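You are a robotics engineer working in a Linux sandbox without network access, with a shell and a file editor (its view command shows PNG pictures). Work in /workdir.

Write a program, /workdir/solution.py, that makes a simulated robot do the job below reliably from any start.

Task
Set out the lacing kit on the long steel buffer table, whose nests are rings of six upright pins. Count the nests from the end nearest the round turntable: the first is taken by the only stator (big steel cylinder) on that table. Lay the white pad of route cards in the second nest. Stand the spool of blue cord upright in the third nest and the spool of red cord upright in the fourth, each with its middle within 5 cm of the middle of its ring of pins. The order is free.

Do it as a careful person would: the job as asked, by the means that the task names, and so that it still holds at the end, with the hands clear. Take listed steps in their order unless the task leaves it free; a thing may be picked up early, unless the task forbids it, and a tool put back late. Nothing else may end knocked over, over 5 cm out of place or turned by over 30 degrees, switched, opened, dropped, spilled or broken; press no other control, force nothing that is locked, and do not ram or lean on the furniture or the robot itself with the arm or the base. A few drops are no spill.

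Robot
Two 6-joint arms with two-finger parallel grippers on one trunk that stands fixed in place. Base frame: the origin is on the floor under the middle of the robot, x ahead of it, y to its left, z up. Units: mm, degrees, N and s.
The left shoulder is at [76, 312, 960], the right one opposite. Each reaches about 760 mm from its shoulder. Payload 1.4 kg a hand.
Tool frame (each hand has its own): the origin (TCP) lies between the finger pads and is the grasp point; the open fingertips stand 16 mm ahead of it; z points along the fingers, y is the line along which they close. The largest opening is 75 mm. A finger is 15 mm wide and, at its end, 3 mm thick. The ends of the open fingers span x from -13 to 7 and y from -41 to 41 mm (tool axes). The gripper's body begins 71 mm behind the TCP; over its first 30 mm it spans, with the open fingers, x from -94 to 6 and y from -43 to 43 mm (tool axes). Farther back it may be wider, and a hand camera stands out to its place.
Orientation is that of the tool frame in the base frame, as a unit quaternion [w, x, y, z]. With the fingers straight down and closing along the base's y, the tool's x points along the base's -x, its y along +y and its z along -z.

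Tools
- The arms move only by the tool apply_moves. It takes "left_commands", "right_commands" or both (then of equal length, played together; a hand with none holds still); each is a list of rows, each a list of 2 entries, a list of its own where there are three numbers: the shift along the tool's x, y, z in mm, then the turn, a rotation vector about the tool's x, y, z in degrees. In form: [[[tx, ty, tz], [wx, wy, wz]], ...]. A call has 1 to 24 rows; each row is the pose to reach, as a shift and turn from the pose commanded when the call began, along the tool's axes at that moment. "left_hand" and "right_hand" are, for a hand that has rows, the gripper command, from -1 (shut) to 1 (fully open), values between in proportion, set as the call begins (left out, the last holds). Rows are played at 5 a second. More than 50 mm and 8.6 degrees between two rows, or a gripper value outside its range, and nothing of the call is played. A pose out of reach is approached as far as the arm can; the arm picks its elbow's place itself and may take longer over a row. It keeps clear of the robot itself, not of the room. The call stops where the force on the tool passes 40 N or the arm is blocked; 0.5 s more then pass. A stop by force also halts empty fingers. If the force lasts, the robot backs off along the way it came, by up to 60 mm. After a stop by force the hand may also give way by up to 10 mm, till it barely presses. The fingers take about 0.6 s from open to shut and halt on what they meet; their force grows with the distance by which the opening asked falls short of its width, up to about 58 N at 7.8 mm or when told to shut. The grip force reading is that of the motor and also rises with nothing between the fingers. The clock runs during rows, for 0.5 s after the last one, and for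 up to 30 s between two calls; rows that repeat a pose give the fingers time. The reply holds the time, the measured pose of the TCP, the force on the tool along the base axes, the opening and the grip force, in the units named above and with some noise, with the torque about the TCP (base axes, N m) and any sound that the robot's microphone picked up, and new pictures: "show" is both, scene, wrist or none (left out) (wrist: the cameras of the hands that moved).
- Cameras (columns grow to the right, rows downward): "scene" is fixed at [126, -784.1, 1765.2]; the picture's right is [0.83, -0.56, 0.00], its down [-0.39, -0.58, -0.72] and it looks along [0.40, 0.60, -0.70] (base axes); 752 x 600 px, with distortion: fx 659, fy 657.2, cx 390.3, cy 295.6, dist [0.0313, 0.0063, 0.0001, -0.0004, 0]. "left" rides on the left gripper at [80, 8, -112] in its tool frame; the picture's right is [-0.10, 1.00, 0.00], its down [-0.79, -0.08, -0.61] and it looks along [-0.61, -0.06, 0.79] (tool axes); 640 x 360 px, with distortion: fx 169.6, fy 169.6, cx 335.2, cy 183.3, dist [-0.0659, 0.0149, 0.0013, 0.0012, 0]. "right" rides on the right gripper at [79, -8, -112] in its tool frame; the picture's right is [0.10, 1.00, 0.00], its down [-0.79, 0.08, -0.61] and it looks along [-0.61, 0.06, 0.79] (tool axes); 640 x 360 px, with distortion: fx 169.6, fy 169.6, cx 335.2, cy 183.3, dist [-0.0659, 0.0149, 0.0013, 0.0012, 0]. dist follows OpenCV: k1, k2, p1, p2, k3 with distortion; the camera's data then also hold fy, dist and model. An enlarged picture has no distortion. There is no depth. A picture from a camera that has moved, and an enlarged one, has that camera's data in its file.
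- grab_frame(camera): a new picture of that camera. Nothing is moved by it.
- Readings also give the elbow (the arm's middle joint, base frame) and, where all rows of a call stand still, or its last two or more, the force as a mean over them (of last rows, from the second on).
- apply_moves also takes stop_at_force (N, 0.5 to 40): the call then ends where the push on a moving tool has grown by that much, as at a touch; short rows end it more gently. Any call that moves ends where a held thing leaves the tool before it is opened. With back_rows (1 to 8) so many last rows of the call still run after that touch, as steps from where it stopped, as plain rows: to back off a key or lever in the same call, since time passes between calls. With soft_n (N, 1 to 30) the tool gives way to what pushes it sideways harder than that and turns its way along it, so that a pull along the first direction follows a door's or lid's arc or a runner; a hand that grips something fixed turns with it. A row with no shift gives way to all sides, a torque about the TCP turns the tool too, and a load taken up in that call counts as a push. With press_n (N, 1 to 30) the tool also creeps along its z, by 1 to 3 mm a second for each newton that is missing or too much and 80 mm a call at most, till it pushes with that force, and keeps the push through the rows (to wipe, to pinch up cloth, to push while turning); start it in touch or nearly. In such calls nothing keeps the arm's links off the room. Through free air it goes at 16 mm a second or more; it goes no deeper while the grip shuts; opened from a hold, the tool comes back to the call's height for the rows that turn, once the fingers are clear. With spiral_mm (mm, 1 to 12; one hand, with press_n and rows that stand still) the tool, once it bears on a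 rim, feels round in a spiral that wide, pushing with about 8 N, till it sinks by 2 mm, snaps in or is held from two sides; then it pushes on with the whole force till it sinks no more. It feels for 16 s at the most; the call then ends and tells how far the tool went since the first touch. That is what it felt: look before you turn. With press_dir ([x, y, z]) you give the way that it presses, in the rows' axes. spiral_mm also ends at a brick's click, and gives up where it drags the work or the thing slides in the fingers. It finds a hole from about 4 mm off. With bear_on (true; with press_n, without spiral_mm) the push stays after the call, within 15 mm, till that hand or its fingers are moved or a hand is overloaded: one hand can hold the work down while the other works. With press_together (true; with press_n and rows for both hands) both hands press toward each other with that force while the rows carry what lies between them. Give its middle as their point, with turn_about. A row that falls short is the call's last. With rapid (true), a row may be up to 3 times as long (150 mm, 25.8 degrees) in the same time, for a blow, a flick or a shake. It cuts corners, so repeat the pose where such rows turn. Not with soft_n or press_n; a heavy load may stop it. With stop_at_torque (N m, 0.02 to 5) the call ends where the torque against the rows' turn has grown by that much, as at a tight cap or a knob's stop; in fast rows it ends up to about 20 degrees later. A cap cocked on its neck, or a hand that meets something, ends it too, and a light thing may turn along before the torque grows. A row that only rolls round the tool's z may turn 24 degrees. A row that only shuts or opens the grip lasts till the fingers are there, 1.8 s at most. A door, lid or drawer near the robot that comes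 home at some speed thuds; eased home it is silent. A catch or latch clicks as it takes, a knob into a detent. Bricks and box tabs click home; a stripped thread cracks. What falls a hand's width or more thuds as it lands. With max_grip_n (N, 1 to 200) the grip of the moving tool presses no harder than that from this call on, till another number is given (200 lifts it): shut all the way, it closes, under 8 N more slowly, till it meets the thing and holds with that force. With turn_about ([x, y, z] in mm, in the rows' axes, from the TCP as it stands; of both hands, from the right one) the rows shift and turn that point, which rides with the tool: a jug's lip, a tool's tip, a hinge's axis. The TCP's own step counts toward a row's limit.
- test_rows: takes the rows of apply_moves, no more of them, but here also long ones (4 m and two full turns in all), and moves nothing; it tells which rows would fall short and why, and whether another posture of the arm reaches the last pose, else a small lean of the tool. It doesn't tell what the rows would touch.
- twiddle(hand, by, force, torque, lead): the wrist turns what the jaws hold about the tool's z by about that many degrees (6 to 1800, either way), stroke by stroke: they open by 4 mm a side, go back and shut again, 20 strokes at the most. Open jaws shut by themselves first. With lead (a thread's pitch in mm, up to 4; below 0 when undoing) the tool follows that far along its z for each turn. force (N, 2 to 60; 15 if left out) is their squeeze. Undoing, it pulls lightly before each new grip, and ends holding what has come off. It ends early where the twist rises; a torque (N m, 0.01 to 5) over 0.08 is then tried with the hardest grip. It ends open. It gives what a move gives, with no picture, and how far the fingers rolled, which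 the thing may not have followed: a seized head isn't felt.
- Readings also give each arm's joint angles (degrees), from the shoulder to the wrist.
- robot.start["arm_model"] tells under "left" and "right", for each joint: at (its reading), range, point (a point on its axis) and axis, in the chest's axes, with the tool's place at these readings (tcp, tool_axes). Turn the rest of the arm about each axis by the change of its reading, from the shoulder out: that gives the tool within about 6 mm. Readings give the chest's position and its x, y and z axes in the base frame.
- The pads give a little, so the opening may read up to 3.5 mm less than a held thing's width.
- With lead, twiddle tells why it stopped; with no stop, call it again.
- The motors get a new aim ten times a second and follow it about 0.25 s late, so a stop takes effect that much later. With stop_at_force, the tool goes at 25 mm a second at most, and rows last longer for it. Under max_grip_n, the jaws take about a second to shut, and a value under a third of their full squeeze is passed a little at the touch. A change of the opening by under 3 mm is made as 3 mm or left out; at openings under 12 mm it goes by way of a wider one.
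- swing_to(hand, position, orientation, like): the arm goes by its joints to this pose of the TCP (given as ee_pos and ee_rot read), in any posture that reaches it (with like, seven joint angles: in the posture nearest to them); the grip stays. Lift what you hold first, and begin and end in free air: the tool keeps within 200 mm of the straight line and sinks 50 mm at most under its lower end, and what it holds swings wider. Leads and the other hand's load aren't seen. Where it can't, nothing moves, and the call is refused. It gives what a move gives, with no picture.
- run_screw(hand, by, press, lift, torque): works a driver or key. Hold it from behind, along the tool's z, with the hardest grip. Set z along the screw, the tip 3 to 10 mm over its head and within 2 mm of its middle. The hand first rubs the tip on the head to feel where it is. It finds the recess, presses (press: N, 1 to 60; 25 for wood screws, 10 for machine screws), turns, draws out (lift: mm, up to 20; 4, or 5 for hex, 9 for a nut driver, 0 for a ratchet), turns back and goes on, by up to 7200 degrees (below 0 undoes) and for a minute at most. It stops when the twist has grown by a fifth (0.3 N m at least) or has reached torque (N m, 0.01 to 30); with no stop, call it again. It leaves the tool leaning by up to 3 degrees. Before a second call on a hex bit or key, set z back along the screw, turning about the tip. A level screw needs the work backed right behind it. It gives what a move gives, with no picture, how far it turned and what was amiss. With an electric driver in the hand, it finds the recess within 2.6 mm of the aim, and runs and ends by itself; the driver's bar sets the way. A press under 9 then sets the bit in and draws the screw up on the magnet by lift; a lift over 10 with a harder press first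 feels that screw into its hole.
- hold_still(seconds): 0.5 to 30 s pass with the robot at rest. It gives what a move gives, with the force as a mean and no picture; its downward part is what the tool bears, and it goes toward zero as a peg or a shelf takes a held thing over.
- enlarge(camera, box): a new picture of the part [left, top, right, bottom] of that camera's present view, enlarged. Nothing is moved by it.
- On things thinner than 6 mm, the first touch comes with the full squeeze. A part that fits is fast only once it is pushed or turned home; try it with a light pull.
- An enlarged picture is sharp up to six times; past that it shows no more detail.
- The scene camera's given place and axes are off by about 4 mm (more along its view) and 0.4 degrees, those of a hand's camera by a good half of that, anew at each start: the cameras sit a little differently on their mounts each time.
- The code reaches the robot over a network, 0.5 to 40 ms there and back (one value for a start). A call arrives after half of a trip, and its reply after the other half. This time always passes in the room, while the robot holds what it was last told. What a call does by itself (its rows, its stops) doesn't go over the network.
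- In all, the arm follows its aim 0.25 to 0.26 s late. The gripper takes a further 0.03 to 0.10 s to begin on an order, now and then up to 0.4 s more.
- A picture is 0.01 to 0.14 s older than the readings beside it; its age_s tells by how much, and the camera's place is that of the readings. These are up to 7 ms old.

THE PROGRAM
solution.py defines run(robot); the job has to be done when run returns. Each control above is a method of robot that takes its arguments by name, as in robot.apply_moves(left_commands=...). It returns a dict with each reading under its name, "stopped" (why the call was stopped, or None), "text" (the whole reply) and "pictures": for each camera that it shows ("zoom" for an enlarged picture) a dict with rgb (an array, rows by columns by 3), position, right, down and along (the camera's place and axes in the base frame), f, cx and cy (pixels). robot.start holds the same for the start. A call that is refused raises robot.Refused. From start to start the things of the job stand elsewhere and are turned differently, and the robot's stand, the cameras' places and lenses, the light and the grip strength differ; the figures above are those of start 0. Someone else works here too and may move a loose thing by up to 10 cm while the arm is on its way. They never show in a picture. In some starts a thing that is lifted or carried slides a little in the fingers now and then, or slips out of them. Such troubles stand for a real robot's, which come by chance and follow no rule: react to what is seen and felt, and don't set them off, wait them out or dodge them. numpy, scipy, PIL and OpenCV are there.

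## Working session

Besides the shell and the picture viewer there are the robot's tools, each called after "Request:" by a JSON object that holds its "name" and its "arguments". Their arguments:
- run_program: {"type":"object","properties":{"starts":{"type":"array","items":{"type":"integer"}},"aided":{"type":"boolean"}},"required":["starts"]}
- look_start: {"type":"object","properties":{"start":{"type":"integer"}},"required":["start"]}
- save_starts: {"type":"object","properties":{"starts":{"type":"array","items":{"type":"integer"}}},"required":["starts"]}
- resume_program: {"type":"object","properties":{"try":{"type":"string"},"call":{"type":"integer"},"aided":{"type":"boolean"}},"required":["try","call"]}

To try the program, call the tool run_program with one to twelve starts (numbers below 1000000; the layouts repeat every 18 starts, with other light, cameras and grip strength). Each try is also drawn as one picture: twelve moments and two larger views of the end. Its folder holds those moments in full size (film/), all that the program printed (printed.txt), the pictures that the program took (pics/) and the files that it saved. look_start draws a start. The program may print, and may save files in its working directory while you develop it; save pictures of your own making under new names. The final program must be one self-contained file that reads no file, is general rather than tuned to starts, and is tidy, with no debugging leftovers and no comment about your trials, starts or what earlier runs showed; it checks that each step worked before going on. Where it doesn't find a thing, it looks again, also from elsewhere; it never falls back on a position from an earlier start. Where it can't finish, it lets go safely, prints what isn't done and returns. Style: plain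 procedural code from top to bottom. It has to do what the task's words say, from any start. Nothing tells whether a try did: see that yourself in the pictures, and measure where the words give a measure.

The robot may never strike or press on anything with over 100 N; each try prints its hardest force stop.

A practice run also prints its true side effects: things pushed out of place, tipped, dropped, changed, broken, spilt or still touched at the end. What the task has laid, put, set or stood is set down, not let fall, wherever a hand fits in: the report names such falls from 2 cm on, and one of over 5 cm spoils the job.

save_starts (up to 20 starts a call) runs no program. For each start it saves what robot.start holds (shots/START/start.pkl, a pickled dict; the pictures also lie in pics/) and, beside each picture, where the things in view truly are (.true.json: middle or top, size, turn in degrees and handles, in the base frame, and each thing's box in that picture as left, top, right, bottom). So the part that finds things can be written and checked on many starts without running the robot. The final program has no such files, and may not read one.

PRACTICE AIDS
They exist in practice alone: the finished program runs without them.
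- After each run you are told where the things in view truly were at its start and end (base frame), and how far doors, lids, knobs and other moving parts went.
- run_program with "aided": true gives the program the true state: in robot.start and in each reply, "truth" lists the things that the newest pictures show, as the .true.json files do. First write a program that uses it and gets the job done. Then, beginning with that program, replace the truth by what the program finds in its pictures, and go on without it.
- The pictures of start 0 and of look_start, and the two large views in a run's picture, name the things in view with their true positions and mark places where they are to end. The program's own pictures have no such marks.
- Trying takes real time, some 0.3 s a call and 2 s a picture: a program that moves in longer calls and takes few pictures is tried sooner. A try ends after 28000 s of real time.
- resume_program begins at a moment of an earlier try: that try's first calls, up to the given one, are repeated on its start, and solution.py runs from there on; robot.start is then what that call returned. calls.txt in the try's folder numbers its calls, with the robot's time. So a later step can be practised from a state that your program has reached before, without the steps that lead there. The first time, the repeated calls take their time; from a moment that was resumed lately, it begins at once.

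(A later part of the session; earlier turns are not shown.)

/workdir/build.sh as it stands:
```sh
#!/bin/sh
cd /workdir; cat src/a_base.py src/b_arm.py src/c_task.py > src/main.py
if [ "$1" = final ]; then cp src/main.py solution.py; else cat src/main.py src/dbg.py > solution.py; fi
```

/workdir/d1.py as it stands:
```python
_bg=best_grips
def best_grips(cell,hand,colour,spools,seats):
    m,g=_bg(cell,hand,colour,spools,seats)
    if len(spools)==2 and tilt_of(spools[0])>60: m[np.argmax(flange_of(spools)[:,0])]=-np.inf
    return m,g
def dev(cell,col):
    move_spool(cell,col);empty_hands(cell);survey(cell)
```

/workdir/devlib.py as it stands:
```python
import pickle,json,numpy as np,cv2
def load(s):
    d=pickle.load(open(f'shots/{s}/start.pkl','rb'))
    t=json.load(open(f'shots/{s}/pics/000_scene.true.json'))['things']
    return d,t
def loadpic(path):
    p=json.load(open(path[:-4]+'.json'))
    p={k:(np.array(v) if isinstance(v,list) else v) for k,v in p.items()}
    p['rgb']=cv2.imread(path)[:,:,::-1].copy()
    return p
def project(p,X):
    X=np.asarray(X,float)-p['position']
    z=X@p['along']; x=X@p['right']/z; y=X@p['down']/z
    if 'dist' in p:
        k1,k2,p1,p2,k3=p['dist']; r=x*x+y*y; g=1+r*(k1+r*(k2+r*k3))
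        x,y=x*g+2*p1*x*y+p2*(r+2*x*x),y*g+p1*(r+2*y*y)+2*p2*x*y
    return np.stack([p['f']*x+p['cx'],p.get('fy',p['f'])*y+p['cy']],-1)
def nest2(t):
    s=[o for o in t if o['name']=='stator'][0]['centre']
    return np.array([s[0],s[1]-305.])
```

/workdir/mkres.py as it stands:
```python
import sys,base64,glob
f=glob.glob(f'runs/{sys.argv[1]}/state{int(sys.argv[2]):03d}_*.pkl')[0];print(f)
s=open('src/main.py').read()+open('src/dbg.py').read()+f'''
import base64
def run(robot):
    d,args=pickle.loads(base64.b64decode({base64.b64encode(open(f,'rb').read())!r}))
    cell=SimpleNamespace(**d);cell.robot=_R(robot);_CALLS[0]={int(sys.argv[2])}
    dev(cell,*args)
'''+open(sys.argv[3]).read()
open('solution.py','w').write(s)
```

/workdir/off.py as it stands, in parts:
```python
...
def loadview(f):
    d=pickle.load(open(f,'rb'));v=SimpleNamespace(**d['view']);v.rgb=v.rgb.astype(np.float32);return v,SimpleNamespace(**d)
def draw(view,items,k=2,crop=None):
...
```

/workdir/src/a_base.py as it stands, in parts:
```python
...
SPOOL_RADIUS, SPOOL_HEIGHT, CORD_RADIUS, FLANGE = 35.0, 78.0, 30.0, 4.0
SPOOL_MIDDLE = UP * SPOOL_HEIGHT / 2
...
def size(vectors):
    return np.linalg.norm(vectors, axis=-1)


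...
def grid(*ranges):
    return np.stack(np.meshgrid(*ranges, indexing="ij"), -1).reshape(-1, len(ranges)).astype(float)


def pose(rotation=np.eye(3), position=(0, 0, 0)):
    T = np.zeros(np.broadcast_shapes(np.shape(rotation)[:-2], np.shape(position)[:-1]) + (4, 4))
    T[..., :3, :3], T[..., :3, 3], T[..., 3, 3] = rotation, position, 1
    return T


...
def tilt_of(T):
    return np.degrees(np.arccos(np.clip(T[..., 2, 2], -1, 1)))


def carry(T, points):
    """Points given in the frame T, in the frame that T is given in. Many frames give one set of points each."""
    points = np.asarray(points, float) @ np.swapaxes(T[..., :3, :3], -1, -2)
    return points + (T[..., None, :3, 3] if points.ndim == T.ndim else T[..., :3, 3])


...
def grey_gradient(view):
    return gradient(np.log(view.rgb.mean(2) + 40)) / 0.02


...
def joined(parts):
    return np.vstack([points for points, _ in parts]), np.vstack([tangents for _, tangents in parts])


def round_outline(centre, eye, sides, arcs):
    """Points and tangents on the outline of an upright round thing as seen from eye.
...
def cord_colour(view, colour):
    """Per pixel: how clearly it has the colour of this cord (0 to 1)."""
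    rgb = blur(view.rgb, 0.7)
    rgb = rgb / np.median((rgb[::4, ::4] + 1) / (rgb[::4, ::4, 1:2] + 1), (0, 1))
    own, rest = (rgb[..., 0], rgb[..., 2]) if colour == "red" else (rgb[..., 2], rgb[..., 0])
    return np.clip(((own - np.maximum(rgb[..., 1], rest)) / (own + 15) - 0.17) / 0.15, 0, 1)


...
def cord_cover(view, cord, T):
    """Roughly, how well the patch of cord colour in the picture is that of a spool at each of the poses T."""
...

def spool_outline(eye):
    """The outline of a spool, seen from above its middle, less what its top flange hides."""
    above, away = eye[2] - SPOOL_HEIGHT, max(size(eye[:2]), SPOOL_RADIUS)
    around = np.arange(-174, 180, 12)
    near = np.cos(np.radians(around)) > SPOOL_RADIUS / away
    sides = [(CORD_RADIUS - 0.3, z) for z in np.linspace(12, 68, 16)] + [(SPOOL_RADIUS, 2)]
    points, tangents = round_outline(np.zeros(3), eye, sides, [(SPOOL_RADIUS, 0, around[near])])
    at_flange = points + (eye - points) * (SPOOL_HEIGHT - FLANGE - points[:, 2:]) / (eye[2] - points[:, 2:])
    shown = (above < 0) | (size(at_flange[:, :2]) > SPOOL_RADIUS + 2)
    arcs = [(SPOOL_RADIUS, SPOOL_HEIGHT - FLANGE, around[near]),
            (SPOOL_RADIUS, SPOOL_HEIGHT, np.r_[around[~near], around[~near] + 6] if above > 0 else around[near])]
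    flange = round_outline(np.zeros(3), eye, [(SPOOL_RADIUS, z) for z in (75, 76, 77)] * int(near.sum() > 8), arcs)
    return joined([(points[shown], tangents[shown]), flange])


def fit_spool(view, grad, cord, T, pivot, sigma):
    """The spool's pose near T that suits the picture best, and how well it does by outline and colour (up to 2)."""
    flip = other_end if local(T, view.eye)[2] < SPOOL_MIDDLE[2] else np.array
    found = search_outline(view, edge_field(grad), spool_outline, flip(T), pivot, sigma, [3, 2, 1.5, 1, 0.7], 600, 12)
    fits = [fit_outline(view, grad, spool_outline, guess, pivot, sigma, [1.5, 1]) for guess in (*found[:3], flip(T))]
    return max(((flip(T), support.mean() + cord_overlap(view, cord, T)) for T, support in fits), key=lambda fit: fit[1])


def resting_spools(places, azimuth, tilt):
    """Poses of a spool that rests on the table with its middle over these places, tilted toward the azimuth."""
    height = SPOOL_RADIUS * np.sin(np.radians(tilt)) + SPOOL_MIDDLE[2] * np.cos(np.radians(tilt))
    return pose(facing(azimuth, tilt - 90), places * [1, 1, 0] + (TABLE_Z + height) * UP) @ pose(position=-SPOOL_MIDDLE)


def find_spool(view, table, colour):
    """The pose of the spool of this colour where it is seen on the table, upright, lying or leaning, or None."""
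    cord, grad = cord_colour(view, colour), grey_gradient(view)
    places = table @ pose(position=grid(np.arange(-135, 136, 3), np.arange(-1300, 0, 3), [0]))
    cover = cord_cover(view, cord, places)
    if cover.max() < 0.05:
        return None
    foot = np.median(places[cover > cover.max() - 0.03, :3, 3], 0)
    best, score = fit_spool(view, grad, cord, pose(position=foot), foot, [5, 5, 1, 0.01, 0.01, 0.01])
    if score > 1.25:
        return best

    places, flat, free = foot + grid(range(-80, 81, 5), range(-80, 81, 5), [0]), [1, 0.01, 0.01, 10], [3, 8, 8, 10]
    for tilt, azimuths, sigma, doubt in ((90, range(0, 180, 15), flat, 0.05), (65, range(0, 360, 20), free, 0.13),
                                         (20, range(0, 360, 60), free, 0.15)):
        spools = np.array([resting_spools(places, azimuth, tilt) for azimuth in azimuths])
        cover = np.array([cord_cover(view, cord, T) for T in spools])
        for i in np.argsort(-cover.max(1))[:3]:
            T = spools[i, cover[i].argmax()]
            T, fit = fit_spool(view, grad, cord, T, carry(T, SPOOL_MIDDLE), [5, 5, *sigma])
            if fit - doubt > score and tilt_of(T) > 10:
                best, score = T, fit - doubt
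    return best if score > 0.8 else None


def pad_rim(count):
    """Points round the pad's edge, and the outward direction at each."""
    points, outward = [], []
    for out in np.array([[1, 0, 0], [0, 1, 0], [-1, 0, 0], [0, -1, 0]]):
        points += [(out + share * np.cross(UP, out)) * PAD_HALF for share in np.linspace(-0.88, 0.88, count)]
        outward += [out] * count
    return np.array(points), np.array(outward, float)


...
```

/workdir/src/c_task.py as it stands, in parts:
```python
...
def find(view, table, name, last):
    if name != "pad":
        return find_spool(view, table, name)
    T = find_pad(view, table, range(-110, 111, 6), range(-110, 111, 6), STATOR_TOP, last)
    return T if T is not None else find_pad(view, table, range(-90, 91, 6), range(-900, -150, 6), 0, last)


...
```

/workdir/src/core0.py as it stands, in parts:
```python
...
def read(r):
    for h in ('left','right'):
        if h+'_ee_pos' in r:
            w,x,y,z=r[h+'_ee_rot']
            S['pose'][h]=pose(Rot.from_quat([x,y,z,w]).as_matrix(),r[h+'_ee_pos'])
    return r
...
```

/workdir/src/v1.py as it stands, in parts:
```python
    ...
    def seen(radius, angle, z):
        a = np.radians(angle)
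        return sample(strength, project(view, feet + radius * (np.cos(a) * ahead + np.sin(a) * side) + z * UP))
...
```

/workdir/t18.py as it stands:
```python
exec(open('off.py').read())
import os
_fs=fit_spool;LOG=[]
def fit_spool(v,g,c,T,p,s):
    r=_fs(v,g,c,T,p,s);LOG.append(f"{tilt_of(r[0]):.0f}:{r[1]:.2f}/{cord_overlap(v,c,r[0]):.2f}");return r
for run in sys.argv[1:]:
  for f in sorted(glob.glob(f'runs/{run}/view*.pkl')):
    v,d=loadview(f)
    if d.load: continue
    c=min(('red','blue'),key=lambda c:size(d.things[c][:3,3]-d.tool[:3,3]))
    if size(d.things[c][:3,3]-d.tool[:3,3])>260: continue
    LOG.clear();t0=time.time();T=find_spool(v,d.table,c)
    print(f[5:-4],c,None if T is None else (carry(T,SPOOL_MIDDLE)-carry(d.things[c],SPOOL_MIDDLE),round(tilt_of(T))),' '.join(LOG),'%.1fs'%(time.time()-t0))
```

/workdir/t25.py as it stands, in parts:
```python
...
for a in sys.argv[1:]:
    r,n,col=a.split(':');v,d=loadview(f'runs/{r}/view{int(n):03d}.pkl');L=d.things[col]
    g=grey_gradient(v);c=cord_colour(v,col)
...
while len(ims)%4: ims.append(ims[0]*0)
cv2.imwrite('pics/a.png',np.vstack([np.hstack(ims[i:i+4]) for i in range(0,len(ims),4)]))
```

```bash
cd /workdir && python - <<'E'
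s=open('src/a_base.py').read()
old=s[s.index('def spool_outline(eye):'):s.index('def fit_spool(')]
new='''def spool_outline(eye):
    """The outline of a spool with its rounded rims, seen from above its middle, less what its top flange hides."""
    rim, top, under = SPOOL_RADIUS - 0.7, SPOOL_HEIGHT - 0.7, SPOOL_HEIGHT - FLANGE
    above, around = eye[2] > SPOOL_HEIGHT, np.arange(-174, 180, 12)
    near = np.cos(np.radians(around)) > rim / max(size(eye[:2]), rim)
    sides = [(CORD_RADIUS - 1, z) for z in np.linspace(12, 68, 16)] + [(rim, 2)]
    points, tangents = round_outline(np.zeros(3), eye, sides, [(rim, 0, around[near])])
    at_flange = points + (eye - points) * (under - points[:, 2:]) / (eye[2] - points[:, 2:])
    shown = ~above | (size(at_flange[:, :2]) > rim + 2)
    arcs = [(rim, under, around[near]), (rim, top, np.r_[around[~near], around[~near] + 6] if above else around[near])]
    flange = round_outline(np.zeros(3), eye, [(rim, z) for z in (75, 76, 77)] * int(near.sum() > 8), arcs)
    return joined([(points[shown], tangents[shown]), flange])


'''
s=s.replace(old,new)
old=s[s.index('def find_spool('):s.index('def pad_rim(')]
new='''def find_spool(view, table, colour, last):
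    """The pose of the spool of this colour where it is seen on the table, upright, lying or leaning, or None.
    One that has fallen over may show little of its cord, so it is also sought where it was last seen."""
    cord, grad = cord_colour(view, colour), grey_gradient(view)
    flat, free = [5, 5, 1, 0.01, 0.01, 10], [5, 5, 3, 8, 8, 10]
    best, score = None, 0.8
    if last is not None and tilt_of(last) > 10:
        T, fit = fit_spool(view, grad, cord, last, carry(last, SPOOL_MIDDLE), flat if abs(tilt_of(last) - 90) < 3 else free)
        if fit > score and tilt_of(T) > 10:
            best, score = T, fit
    places = table @ pose(position=grid(np.arange(-135, 136, 3), np.arange(-1300, 0, 3), [0]))
    cover = cord_cover(view, cord, places)
    if score > 1.25 or cover.max() < 0.05:
        return best

    foot = np.median(places[cover > cover.max() - 0.03, :3, 3], 0)
    T, fit = fit_spool(view, grad, cord, pose(position=foot), foot, [5, 5, 1, 0.01, 0.01, 0.01])
    if fit > score:
        best, score = T, fit
    if score > 1.25:
        return best

    places = foot + grid(range(-80, 81, 5), range(-80, 81, 5), [0])
    for tilt, azimuths, sigma, doubt in ((90, range(0, 180, 15), flat, 0.05), (65, range(0, 360, 20), free, 0.13),
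                                         (20, range(0, 360, 60), free, 0.15)):
        spools = np.array([resting_spools(places, azimuth, tilt) for azimuth in azimuths])
        cover = np.array([cord_cover(view, cord, T) for T in spools])
        for i in np.argsort(-cover.max(1))[:3]:
            T = spools[i, cover[i].argmax()]
            T, fit = fit_spool(view, grad, cord, T, carry(T, SPOOL_MIDDLE), sigma)
            if fit - doubt > score and tilt_of(T) > 10:
                best, score = T, fit - doubt
    return best


'''
s=s.replace(old,new)
open('src/a_base.py','w').write(s)
s=open('src/c_task.py').read()
s=s.replace("return find_spool(view, table, name)","return find_spool(view, table, name, last)")
open('src/c_task.py','w').write(s)
s=open('t18.py').read()
s=s.replace("find_spool(v,d.table,c)","find_spool(v,d.table,c,d.things[c])")
open('t18.py','w').write(s)
E
./build.sh; export OMP_NUM_THREADS=1; (timeout 500 python t18.py 027_start11 027_start38 027_start44 > o1.txt 2>&1 &  timeout 500 python t18.py 028_start1 028_start3 028_start5 029_start1 > o2.txt 2>&1; wait); cat o1.txt o2.txt | cut -c1-200
```

```text
027_start11/view001 red (array([ 0.3, -1.6, -0.7]), 0) 0:1.55/0.93 0.3s
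027_start11/view002 red (array([-35.9,  69.2,   1.8]), 0) 0:1.56/0.91 0.3s
027_start11/view003 red (array([-1.7, -0.7,  1.3]), 0) 0:1.64/0.92 0.2s
027_start11/view004 red (array([-2.6, -0.6,  1.5]), 0) 0:1.62/0.92 0.2s
027_start11/view005 red (array([-2.3, -0.9,  1. ]), 0) 0:1.56/0.92 0.2s
027_start11/view008 red (array([-0.7,  0.9,  0.2]), 0) 0:1.56/0.91 0.2s
027_start11/view009 blue (array([-1.2, -0.7,  0.4]), 0) 0:1.41/0.87 0.2s
027_start11/view010 blue (array([-3.3,  1.3,  1.8]), 0) 0:1.36/0.86 0.2s
027_start11/view011 blue (array([-2.4,  0.6,  0.5]), 0) 0:1.43/0.82 0.2s
027_start11/view012 blue (array([-2. ,  0.4,  1.5]), 0) 0:1.52/0.84 0.2s
027_start11/view015 blue (array([-3.1,  2.5, -1.7]), 0) 0:1.59/0.87 0.2s
027_start11/view016 blue (array([-2.5,  0.7,  1.7]), 0) 0:1.51/0.90 0.2s
027_start11/view017 blue (array([-0.8, -1.6,  0.5]), 0) 0:1.42/0.88 0.2s
027_start11/view018 blue (array([-1.4, -2. ,  0.8]), 0) 0:1.45/0.89 0.2s
027_start11/view021 blue (array([-3.1, -1.9,  0.5]), 0) 0:1.56/0.90 0.2s
027_start38/view001 red (array([-0.6, -0.2, -0.5]), 0) 0:1.55/0.92 0.2s
027_start38/view002 red (array([-3.2, -1.3,  1.8]), 0) 0:1.55/0.91 0.2s
027_start38/view003 red (array([-3.1,  0.6,  1.9]), 0) 0:1.60/0.92 0.2s
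027_start38/view004 red (array([-2.6,  0.6,  0.7]), 0) 0:1.57/0.93 0.2s
027_start38/view007 red (array([-0.3,  1.3, -0.3]), 0) 0:1.46/0.91 0.2s
027_start38/view008 blue (array([ 0.9,  1.2, -1. ]), 0) 0:1.37/0.88 0.2s
027_start38/view009 blue (array([-3. ,  1.2,  1.3]), 0) 0:1.36/0.89 0.2s
027_start38/view010 blue (array([-1.3,  0.3,  0.4]), 0) 0:1.28/0.83 0.2s
027_start38/view011 blue (array([-2.1,  1.3, -0.2]), 0) 0:1.30/0.84 0.2s
027_start38/view014 blue (array([-0.7,  1.4,  1. ]), 0) 0:1.37/0.91 0.2s
027_start38/view015 blue (array([-1.4,  2.7,  1.6]), 0) 0:1.32/0.78 0.2s
027_start38/view016 blue (array([-1.7, -2. , -1.7]), 0) 0:1.27/0.66 0.2s
027_start38/view017 blue (array([-1.8, -1.9,  0.5]), 0) 0:1.29/0.62 0.2s
027_start38/view020 blue (array([-2.3,  1.8,  0.4]), 0) 0:1.40/0.92 0.2s
027_start44/view001 red (array([-1.1,  0.9,  0.8]), 0) 0:1.51/0.91 0.2s
027_start44/view002 red (array([-2.5, -0.7,  1. ]), 0) 0:1.55/0.92 0.2s
027_start44/view003 red (array([-2. , -0.7,  1.5]), 0) 0:1.52/0.91 0.2s
027_start44/view004 red (array([-4.7, -1.7, -0.2]), 0) 0:1.67/0.91 0.2s
027_start44/view007 red (array([-4.1,  2.1,  0.8]), 0) 0:1.29/0.95 0.2s
027_start44/view008 blue (array([ 0.3, -1.3,  0.1]), 0) 0:1.49/0.91 0.2s
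027_start44/view009 blue (array([-2.2, -2. ,  2.8]), 0) 0:1.47/0.81 0.2s
027_start44/view010 blue (array([-1.8, -1.6,  0.6]), 0) 0:1.56/0.84 0.2s
027_start44/view013 blue (array([-2.4, -1.6,  0.1]), 0) 0:1.43/0.92 0.2s
028_start1/view001 red (array([ 1.7, -0.6, -1.1]), 0) 0:1.43/0.82 0.3s
028_start1/view002 red (array([-3. , -0.1,  1.4]), 0) 0:1.57/0.92 0.2s
028_start1/view003 red (array([-0.1,  1. ,  1.3]), 0) 0:1.48/0.94 0.2s
028_start1/view004 red (array([-3.7, -4.8,  1.1]), 0) 0:1.46/0.89 0.2s
028_start1/view005 red (array([ 0.3, -1.1, -0.3]), 0) 0:1.61/0.90 0.2s
028_start1/view006 red (array([-2.4, -0.7,  1.6]), 0) 0:1.62/0.93 0.2s
028_start1/view007 red (array([-2.4, -0.6,  1.1]), 0) 0:1.60/0.93 0.2s
028_start1/view010 red (array([-2.3,  2.8, -1.3]), 0) 0:1.54/0.92 0.2s
028_start1/view011 blue (array([ 0.2, -0.8, -0. ]), 0) 0:1.35/0.86 0.2s
028_start1/view012 blue (array([-55.7,  35.1,   1.9]), 0) 0:1.39/0.91 0.2s
028_start1/view013 blue (array([-0.6, -0.3,  0.4]), 0) 0:1.45/0.87 0.2s
028_start1/view014 blue (array([-3.1, -0.4,  1.9]), 0) 0:1.51/0.86 0.2s
028_start1/view015 blue (array([-1.8,  0.2,  0.1]), 0) 0:1.53/0.87 0.2s
028_start1/view016 blue (array([ 1. , -0.8, -0.9]), 90) 90:1.46/0.88 0.2s
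028_start1/view017 blue (array([-0.4,  0.3, -1.6]), 90) 90:1.50/0.79 0.3s
028_start1/view018 blue (array([-1.8,  1.2,  2.7]), 90) 90:1.43/0.76 0.2s
028_start1/view020 blue (array([ 0.3, -1.2,  0.2]), 0) 0:1.62/0.91 0.2s
028_start1/view021 blue (array([-1.9, -1. ,  1. ]), 0) 0:1.61/0.84 0.3s
028_start1/view022 blue (array([-4.9, -2.4,  0.1]), 0) 0:1.58/0.84 0.2s
028_start1/view025 blue (array([-3. ,  2.5, -0.6]), 0) 0:1.46/0.92 0.3s
028_start1/view028 blue (array([ 1.4, -2. , -0.8]), 0) 0:1.52/0.84 0.2s
028_start3/view001 red (array([ 0.5,  0.9, -0. ]), 0) 0:1.60/0.92 0.2s
028_start3/view002 red (array([-3.2, -0.6,  1.9]), 0) 0:1.56/0.92 0.2s
028_start3/view003 red (array([-1.9, -2. ,  1.2]), 0) 0:1.47/0.93 0.2s
028_start3/view004 red (array([-2.1, -1.7,  1.4]), 0) 0:1.56/0.93 0.2s
028_start3/view005 red None  0.1s
028_start3/view007 blue (array([-0.2,  1.6, -1.2]), 0) 0:1.49/0.86 0.2s
028_start3/view008 red None  0.2s
028_start3/view010 blue (array([ 0.5,  2.1, -1.3]), 0) 0:1.34/0.87 0.2s
028_start5/view001 red (array([ 0.1,  0.2, -0.1]), 0) 0:1.58/0.90 0.2s
028_start5/view002 red (array([-2.4, -0.1,  0.9]), 0) 0:1.43/0.79 0.2s
028_start5/view003 red (array([-1.8, -1.4,  1.1]), 0) 0:1.28/0.74 0.2s
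028_start5/view004 red (array([-2.5, -1.9,  1.6]), 0) 0:1.33/0.74 0.2s
028_start5/view005 red (array([-6.9,  1.9,  0.1]), 90) 90:1.53/0.88 0.2s
028_start5/view006 red (array([ 6.5, -0.8, -0.9]), 90) 90:1.51/0.74 0.2s
028_start5/view007 red (array([ 0.2,  0.3, -0.2]), 90) 90:1.55/0.86 0.2s
028_start5/view008 red (array([ 5.5, -0.8, -0.8]), 90) 90:1.52/0.74 0.2s
028_start5/view009 red (array([ 1.4,  0.4, -1.6]), 90) 90:1.55/0.85 0.2s
028_start5/view010 red (array([ 5.5, -0.5, -0.3]), 90) 90:1.49/0.70 0.2s
028_start5/view011 red (array([ 1. ,  1.2, -1.9]), 90) 90:1.55/0.85 0.2s
028_start5/view012 red (array([ 6.2, -0.9, -0.7]), 90) 90:1.52/0.75 0.2s
028_start5/view013 red (array([ 1.8, -0. , -1.6]), 90) 90:1.57/0.86 0.2s
028_start5/view014 red (array([ 5.2, -0.6, -0.5]), 90) 90:1.46/0.69 0.2s
028_start5/view015 red (array([ 0.8,  1.5, -2.3]), 90) 90:1.56/0.86 0.2s
028_start5/view016 red (array([ 6.1, -0.8, -0.6]), 90) 90:1.49/0.70 0.2s
028_start5/view017 red (array([-4.8,  0.3,  1. ]), 90) 90:1.32/0.53 0.2s
028_start5/view020 red (array([ 17.6, -38.7, -10.5]), 0) 35:0.22/0.11 0:1.46/0.89 0.3s
028_start5/view021 blue (array([-2.6, -0.4, -0.1]), 0) 0:1.55/0.90 0.2s
028_start5/view022 blue (array([-1.4, -0.5,  0.8]), 0) 0:1.62/0.84 0.2s
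028_start5/view023 blue (array([-2. , -0.8,  0.8]), 0) 0:1.58/0.85 0.2s
028_start5/view024 blue (array([-1.3,  1.4, -1.3]), 0) 0:1.58/0.92 0.2s
028_start5/view025 blue (array([-2.5, -2. ,  4. ]), 0) 0:1.53/0.80 0.2s
028_start5/view026 blue (array([-2.6, -1.7,  0.9]), 0) 0:1.58/0.85 0.2s
028_start5/view029 blue (array([-3.6, -0.7, -0.5]), 0) 0:1.48/0.91 0.2s
029_start1/view001 blue (array([ 2.4, -1.3, -1.3]), 90) 90:1.55/0.79 0.2s
029_start1/view002 blue (array([-2. ,  1.3,  2.2]), 90) 90:1.32/0.50 0.2s
```

```bash
cd /workdir && python mkres.py 028_start1 74 d1.py && grep -n "" runs/028_start1/log.txt | grep -E "DROP|find blue|takes|take_hold|check_spool|move_spool" | cut -c1-200
```

```text
runs/028_start1/state074_move_spool.pkl
2:   . find blue [605.4 117.8 998.8] tilt 0 yaw -0 rel [72.2 14.  -1.2]
4:   . move_spool at call 1
11:The right hand takes the red spool from [ 513. -253.] to [ 530. -506.]
28:   . take_hold True w 68.3 f 16.5 at [ 510.  -254.2 1068. ] inhand [52.   0.7 45.9]
32:   . DROPPED red at [ 512.5 -253.5 1151.6] w 62.2
37:   . find blue [604.5 118.5 999.1] tilt 0 yaw -0 rel [71.3 14.7 -0.9]
39:   . move_spool at call 25
41:The right hand takes the red spool from [ 548. -204.] to [ 530. -506.]
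55:   . take_hold True w 67.3 f 15.7 at [ 553.3 -203.8 1061.9] inhand [40.9  0.1 46.2]
62:   . check_spool True flange [  0.3   1.  -15.2] [ 532.5 -505.3 1082. ] tilt 12 yaw -37
65:   . check_spool True flange [  0.4   1.2 -14.8] [ 532.4 -508.  1015.6] tilt 2 yaw -39
74:   . find blue [605.1 118.  998.6] tilt 0 yaw -0 rel [72.  14.2 -1.4]
76:   . move_spool at call 48
81:   . find blue [607.6 116.3 997.6] tilt 0 yaw -0 rel [74.4 12.5 -2.4]
83:The left hand takes the blue spool from [608. 116.] to [513.  67.]
87:   . find blue [554.7 151.1 998. ] tilt 0 yaw 0 rel [21.4 47.1 -2. ]
90:The left hand takes the blue spool from [555. 151.] to [493.  88.]
94:   . find blue [556.1 150.5 997.4] tilt 0 yaw -0 rel [22.8 46.4 -2.6]
99:   . find blue [555.4 149.9 998.6] tilt 0 yaw 0 rel [22.1 45.9 -1.4]
103:   . find blue [555.6 150.1 998.1] tilt 0 yaw -0 rel [22.3 46.1 -1.9]
105:   . take_hold True w 67.9 f 16.2 at [ 557.4  149.8 1062.5] inhand [44.9  0.1 43.6]
111:   . DROPPED blue at [ 502.9   95.9 1173.3] w 62.0
116:   . find blue [ 484.4  123.2 1033.5] tilt 90 yaw 148 rel [-48.8  18.8  33.5]
118:   . move_spool at call 74
120:The left hand takes the blue spool from [418. 164.] to [493.  88.]
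124:   . find blue [ 486.4  123.3 1034.7] tilt 90 yaw 150 rel [-46.8  19.   34.7]
129:   . find blue [ 487.   120.9 1031.5] tilt 90 yaw 148 rel [-46.1  16.6  31.5]
133:   . find blue [ 486.5  121.2 1033.6] tilt 90 yaw 148 rel [-46.7  16.8  33.6]
136:   . take_hold True w 68.5 f 6.5 at [ 485.9  121.6 1029.6] inhand [ 58.8  -0.3 -49.7]
143:   . check_spool True flange [ 8.2  0.3 -6.6] [ 492.8   84.7 1066.8] tilt 8 yaw -45
151:   . find blue [502.6  92.2 998.7] tilt 0 yaw -0 rel [-30.4 -12.1  -1.3]
153:   . move_spool at call 98
155:The right hand takes the blue spool from [503.  92.] to [ 532. -201.]
159:   . find blue [505.5  92.3 997.5] tilt 0 yaw 0 rel [-27.5 -12.   -2.5]
163:   . find blue [508.8  93.7 998.4] tilt 0 yaw 0 rel [-24.2 -10.6  -1.6]
167:   . find blue [505.8  92.2 998. ] tilt 0 yaw 0 rel [-27.3 -12.1  -2. ]
169:   . take_hold True w 67.1 f 16.1 at [ 512.    96.7 1060.4] inhand [56.9 -1.1 24.1]
178:   . check_spool True flange [-10.   -0.5 -11.9] [ 540.8 -206.2 1093. ] tilt 10 yaw -53
181:   . check_spool True flange [ -8.4   0.5 -14.5] [ 531.  -192.2 1023.2] tilt 1 yaw -50
186:   . find blue [ 537.3 -195.6  997.2] tilt 0 yaw 0 rel [ 5.7  5.3 -2.8]
190:   . find blue [ 533.1 -193.2  999.8] tilt 0 yaw -0 rel [ 1.5  7.6 -0.2]
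210:   . find blue [ 534.2 -194.   999.1] tilt 0 yaw 0 rel [ 2.6  6.9 -0.9]
217:The left hand takes the pad from [ 542.  345. 1210.]
226:   . take_hold True w 8.7 f 53.8 at [ 502.5  280.5 1208.3] inhand [-37.4  -1.2  65.6]
244:   . find blue [ 534.  -194.2  999.1] tilt 0 yaw -0 rel [ 2.4  6.7 -0.9]
```

Request:
{"name": "resume_program", "arguments": {"try": "028_start1", "call": 74}}

```text
start 1: the program ran to its end; ended at 230 s after 52 calls; force stops 0; side effects: none; picture: runs/030_start1/film.png
truly, at the start (base frame, mm): lacing cord spool middle [510.0, -248.0, 1039.0], turned -72.0 degrees; buffer table fourth nest top [532.0, -500.0, 1000.0], turned 90.0 degrees; lacing cord spool middle [604.0, 123.0, 1039.0], turned -48.0 degrees; buffer table third nest top [532.0, -195.0, 1000.0], turned 90.0 degrees; pad of route cards middle [530.0, 350.0, 1210.0], turned 90.0 degrees; buffer table second nest top [532.0, 110.0, 1000.0], turned 90.0 degrees; stator middle [532.0, 415.0, 1152.0], turned 78.0 degrees
truly, at the end (base frame, mm): lacing cord spool middle [532.0, -498.0, 1039.0], turned -106.0 degrees; buffer table fourth nest top [532.0, -500.0, 1000.0], turned 90.0 degrees; lacing cord spool middle [535.0, -193.0, 1039.0], turned -136.0 degrees; buffer table third nest top [532.0, -195.0, 1000.0], turned 90.0 degrees; pad of route cards middle [530.0, 350.0, 1210.0], turned 90.0 degrees; buffer table second nest top [532.0, 110.0, 1000.0], turned 90.0 degrees; stator middle [532.0, 415.0, 1152.0], turned 78.0 degrees
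The left hand takes the blue spool from [484. 123.] to [493.  88.]
The right hand takes the blue spool from [496.  89.] to [ 532. -201.]
```

```bash
cd /workdir && cat > t27.py <<'E'
exec(open('off.py').read())
ims=[]
for a in sys.argv[1:]:
    r,n,col=a.split(':');v,d=loadview(f'runs/{r}/view{int(n):03d}.pkl');L=d.things[col]
    im=draw(v,[],3,(carry(L,SPOOL_MIDDLE),130,130));cv2.putText(im,a,(5,15),0,0.5,(0,255,255));ims.append(im)
while len(ims)%4: ims.append(ims[0]*0)
cv2.imwrite('pics/a.png',np.vstack([np.hstack(ims[i:i+4]) for i in range(0,len(ims),4)]))
E
python t27.py 028_start1:14:blue 028_start1:16:blue 028_start1:17:blue 028_start1:21:blue 028_start1:22:blue 029_start1:1:blue 029_start1:2:blue 028_start5:6:red
```

```text
(no output)
```

View /workdir/pics/a.png

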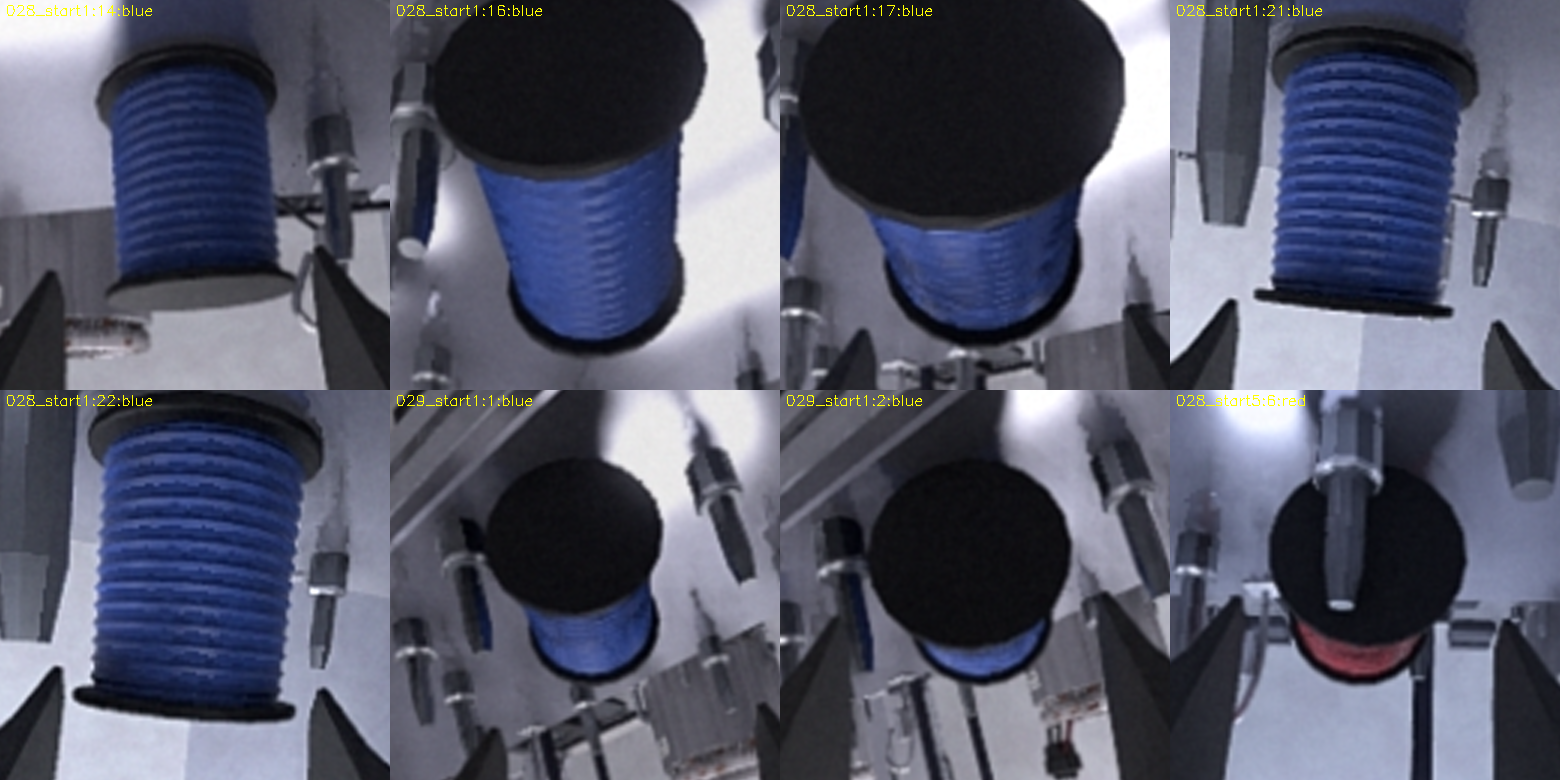

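```bash
cd /workdir && cut -c1-200 runs/030_start1/log.txt | head -48; grep -E "DROP|find red|takes|take_hold|check_spool|move_spool|slipped" runs/028_start5/log.txt | cut -c1-160 | head -50
```

```text
   . move_spool at call 74
   . plan_spool left merit 2.9 take p 41 seat [-7. -4.] toolpitch 48 az -21 -> [493.   87.6] p 40 seat [-10. -12.] toolpitch 40 az -50
The left hand takes the blue spool from [484. 123.] to [493.  88.]
   . plan_route ends 94 56 least 32
   . follow left True go [ 145.4 -327.8    9.8   10.6   23.1  -79.1] miss [ 2.4  2.2  1.7 -0.4 -1.6  0.7] slack 25
   . view001   . hand_view left True tool [ 388.2  181.4 1132.8] off [-0.2 -3.8 -1.2] tw [-0.4 -0.6  2.7] w 75.0
   . find blue [ 486.8  121.3 1031.8] tilt 90 yaw 147 rel [-46.4  16.9  31.8]
   . follow left True go [  3.2  -7.8 -57.2   0.5   1.8  -1.9] miss [1.2 0.2 0.5 0.2 0.  0.1] slack 38
   . view002   . hand_view left True tool [ 392.5  173.5 1076.3] off [-0.2 -4.  -1. ] tw [-0.6 -0.5  2.6] w 75.0
   . find blue [ 486.9  121.8 1032.4] tilt 90 yaw 148 rel [-46.2  17.4  32.4]
   . follow left True go [  7.4  -2.9 -15.6  -0.3  -0.    0.3] miss [-0.7  0.7  6.1 -0.2 -0.9 -0.1] slack 42
   . follow left True go [ 0.7 -0.7 -6.1  0.2  0.9  0.1] miss [ 0.4  0.   2.6  0.1 -0.5 -0.2] slack 42
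   . view003   . hand_view left True tool [ 399.9  170.1 1065.2] off [-0.6 -4.5  0.9] tw [-0.4  0.1  2.8] w 75.0
   . find blue [ 486.1  122.1 1034.3] tilt 90 yaw 148 rel [-47.1  17.8  34.3]
   . follow left True go [ 20.2  -5.  -38.4  -0.4  -0.1   0.3] miss [-0.7 -1.7  1.4  0.1  0.  -0.2] slack 52
   . take_hold True w 68.9 f 6.5 at [ 420.6  163.6 1027.8] inhand [-63.    1.8  46.9]
   . follow left True go [  0.    0.  122.2 -13.7  -5.3  10. ] miss [ -1.1   1.  -17.9   1.    2.8  -0.4] slack 39
   . follow left True go [ 1.1 -1.  17.9 -1.  -2.8  0.4] miss [ -1.3   1.3 -12.    1.    2.1  -0.1] slack 39
   . stand_spool at call 89
   . plan_route ends 9 42 least 11
   . follow left True go [ 74.8 -79.4   9.4  -5.5  -7.6 -28.8] miss [-1.2 -0.1  5.  -0.3 -0.1  0.8] slack 45
   . view004   . hand_view left True tool [ 492.5   84.3 1151.5] off [-1.7 -5.6 -2.9] tw [-0.3 -0.1  3. ] w 68.7
   . check_spool True flange [-6.4 -0.2 -4.3] [ 509.5   61.7 1089. ] tilt 22 yaw 144
   . follow left True go [ -2.4   7.7 -63.6  15.9  12.1  -0.6] miss [ 4.8  0.8  1.7 -0.1  0.3  0.4] slack 23
   . view005   . hand_view left True tool [ 496.8   94.8 1088.4] off [ 0.4 -3.5 -2.4] tw [-0.9 -0.1  2.7] w 68.7
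   . check_spool True flange [-6.4 -0.1 -4.6] [ 499.4   91.  1020.1] tilt 2 yaw 143
   . follow left True go [ -6.6  -3.2 -21.7  -0.2  -0.2  -0.9] miss [ 3.4  1.4  1.  -0.  -0.2  0.2] slack 29
   . lower_onto_table True [ 3.4  1.4 -2. ]
   . follow left True go [-39.9  45.6  80.   -0.    0.    0. ] miss [-1.  -1.9 10.3 -0.7 -2.3 -0.4] slack 7
   . view006   . hand_view left True tool [ 451.   134.1 1159.4] off [-1.5 -5.9 -1.6] tw [-0.9 -0.4  2.9] w 75.0
   . find blue [495.7  89.2 997.9] tilt 0 yaw 0 rel [-37.3 -15.1  -2.1]
   . plan_spool right merit 21.1 take p 32 seat [-10. -12.] toolpitch 32 az 42 -> [ 531.6 -200.9] p 32 seat [-10. -12.] toolpitch 32 az -30
   . plan_route ends 15 94 least 22
   . follow left True go [-217.5  372.8  -29.4   -2.8  -18.9   99.2] miss [ 1.4 -2.  -8.  -1.  -0.2 -0.6] slack 44
The right hand takes the blue spool from [496.  89.] to [ 532. -201.]
   . plan_route ends 117 40 least 40
   . follow right True go [139.  444.7   8.5  -1.1   3.   61.8] miss [ 0.6 -2.4  3.   0.4 -0.9 -0.7] slack 46
   . view007   . hand_view right True tool [ 456.6   45.3 1138.9] off [-4.6 -8.  -4.2] tw [0.8 0.1 3.1] w 75.0
   . find blue [494.7  89.3 998.6] tilt 0 yaw -0 rel [-38.3 -15.   -1.4]
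   . follow right True go [  3.   12.6 -49.1   0.3   1.4   0.8] miss [ 1.2 -0.3 -5.9 -0.9  0.4 -0.1] slack 58
   . follow right True go [-1.2  0.3  5.9  0.9 -0.4  0.1] miss [ 0.8  0.7 -5.5 -0.7  0.4  0.3] slack 58
   . follow right True go [-0.8 -0.7  5.5  0.7 -0.4 -0.3] miss [ 0.8  0.6 -5.3 -0.6  0.4  0.1] slack 58
   . follow right True go [-0.8 -0.6  5.3  0.6 -0.4 -0.1] miss [ 0.8  0.9 -3.2 -0.2  0.2  0.1] slack 58
   . view008   . hand_view right True tool [ 460.6   58.9 1085.1] off [-4.4 -7.9 -5.8] tw [ 0.9 -0.   2.9] w 75.0
   . find blue [495.6  90.2 997.6] tilt 0 yaw -0 rel [-37.5 -14.2  -2.4]
   . follow right True go [11.4 10.3 -5.3  0.2 -0.  -0.2] miss [-3.  -3.2  8.7  0.4 -0.6  0.1] slack 58
   . follow right True go [ 3.   3.2 -8.7 -0.4  0.6 -0.1] miss [-2.2 -1.7  5.7  0.4 -0.5  0.2] slack 58
   . follow right True go [ 2.2  1.7 -5.7 -0.4  0.5 -0.2] miss [-0.8 -1.   1.9  0.2 -0.1 -0.1] slack 58
   . find red [ 488.2 -225.8  998.6] tilt 0 yaw -0 rel [-49.9 -29.   -1.4]
   . move_spool at call 1
   . find red [ 490.3 -225.2  997.7] tilt 0 yaw -0 rel [-47.8 -28.5  -2.3]
The right hand takes the red spool from [ 490. -225.] to [ 536. -502.]
   . find red [ 489.7 -224.   997.3] tilt 0 yaw 0 rel [-48.4 -27.3  -2.7]
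   . find red [ 490.  -224.   997.5] tilt 0 yaw 0 rel [-48.2 -27.3  -2.5]
   . find red [ 489.4 -224.6  998.3] tilt 0 yaw -0 rel [-48.8 -27.8  -1.7]
   . take_hold True w 67.3 f 18.4 at [ 491.2 -223.5 1059.2] inhand [45.2  0.2 40.7]
   . DROPPED red at [ 517.8 -360.7 1161.2] w 63.3
The red spool has slipped out of the right hand
   . find red [ 602.3 -316.5 1034.5] tilt 90 yaw 172 rel [  64.8 -119.    34.5]
   . move_spool at call 24
The right hand takes the red spool from [ 602. -317.] to [ 536. -502.]
   . find red [ 520.5 -304.3 1033.1] tilt 90 yaw -7 rel [ -17.1 -107.4   33.1]
   . find red None rel None
   . find red [ 602.3 -315.5 1033.5] tilt 90 yaw 172 rel [  64.8 -117.9   33.5]
   . move_spool at call 32
The right hand takes the red spool from [ 602. -315.] to [ 536. -502.]
   . find red [ 598.  -313.9 1033.3] tilt 90 yaw 173 rel [  60.5 -116.4   33.3]
   . find red None rel None
   . find red [ 602.3 -315.7 1033.7] tilt 90 yaw 172 rel [  64.8 -118.1   33.7]
   . move_spool at call 40
The right hand takes the red spool from [ 602. -316.] to [ 536. -502.]
   . find red [ 598.5 -314.5 1032.7] tilt 90 yaw 173 rel [  61.  -117.    32.7]
   . find red None rel None
   . find red [ 602.2 -316.5 1034.5] tilt 90 yaw 172 rel [  64.7 -118.9   34.5]
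   . move_spool at call 48
The right hand takes the red spool from [ 602. -316.] to [ 536. -502.]
   . find red [ 597.6 -314.1 1033.4] tilt 90 yaw 173 rel [  60.1 -116.6   33.4]
   . find red None rel None
   . find red [ 602.  -315.6 1033.5] tilt 90 yaw 172 rel [  64.5 -118.    33.5]
   . move_spool at call 56
The right hand takes the red spool from [ 602. -316.] to [ 536. -502.]
   . find red [ 521.2 -304.4 1033. ] tilt 90 yaw -7 rel [ -16.4 -107.4   33. ]
   . find red None rel None
   . find red [ 602.6 -316.8 1034.8] tilt 90 yaw 173 rel [  65.1 -119.3   34.8]
   . move_spool at call 64
The right hand takes the red spool from [ 603. -317.] to [ 536. -502.]
   . find red [ 598.1 -314.1 1033.3] tilt 90 yaw 173 rel [  60.6 -116.6   33.3]
   . find red [ 606.9 -315.2 1032.2] tilt 90 yaw 173 rel [  69.4 -117.6   32.2]
   . find red [ 604.8 -314.8 1032.7] tilt 90 yaw 173 rel [  67.3 -117.3   32.7]
   . take_hold True w 68.5 f 5.9 at [ 530.5 -306.9 1031. ] inhand [-56.3   1.5  49.3]
   . check_spool True flange [-1.3 -0.5 -0.2] [ 571.6 -529.2 1096.1] tilt 42 yaw 148
   . check_spool True flange [-3.2  0.1  2. ] [ 542.9 -508.9 1031.9] tilt 33 yaw 150
   . find red [ 539.5 -530.5  998.9] tilt 0 yaw 0 rel [  3.4 -28.4  -1.1]
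   . find red [ 538.9 -530.1  998.5] tilt 0 yaw 0 rel [  2.9 -28.   -1.5]
   . move_spool at call 98
The right hand takes the blue spool from [489.  91.] to [ 538. -197.]
   . take_hold True w 67.0 f 18.2 at [ 497.8   95.5 1058.4] inhand [54.4 -0.  24.7]
   . DROPPED blue at [ 501.6   97.1 1134.4] w 63.3
```

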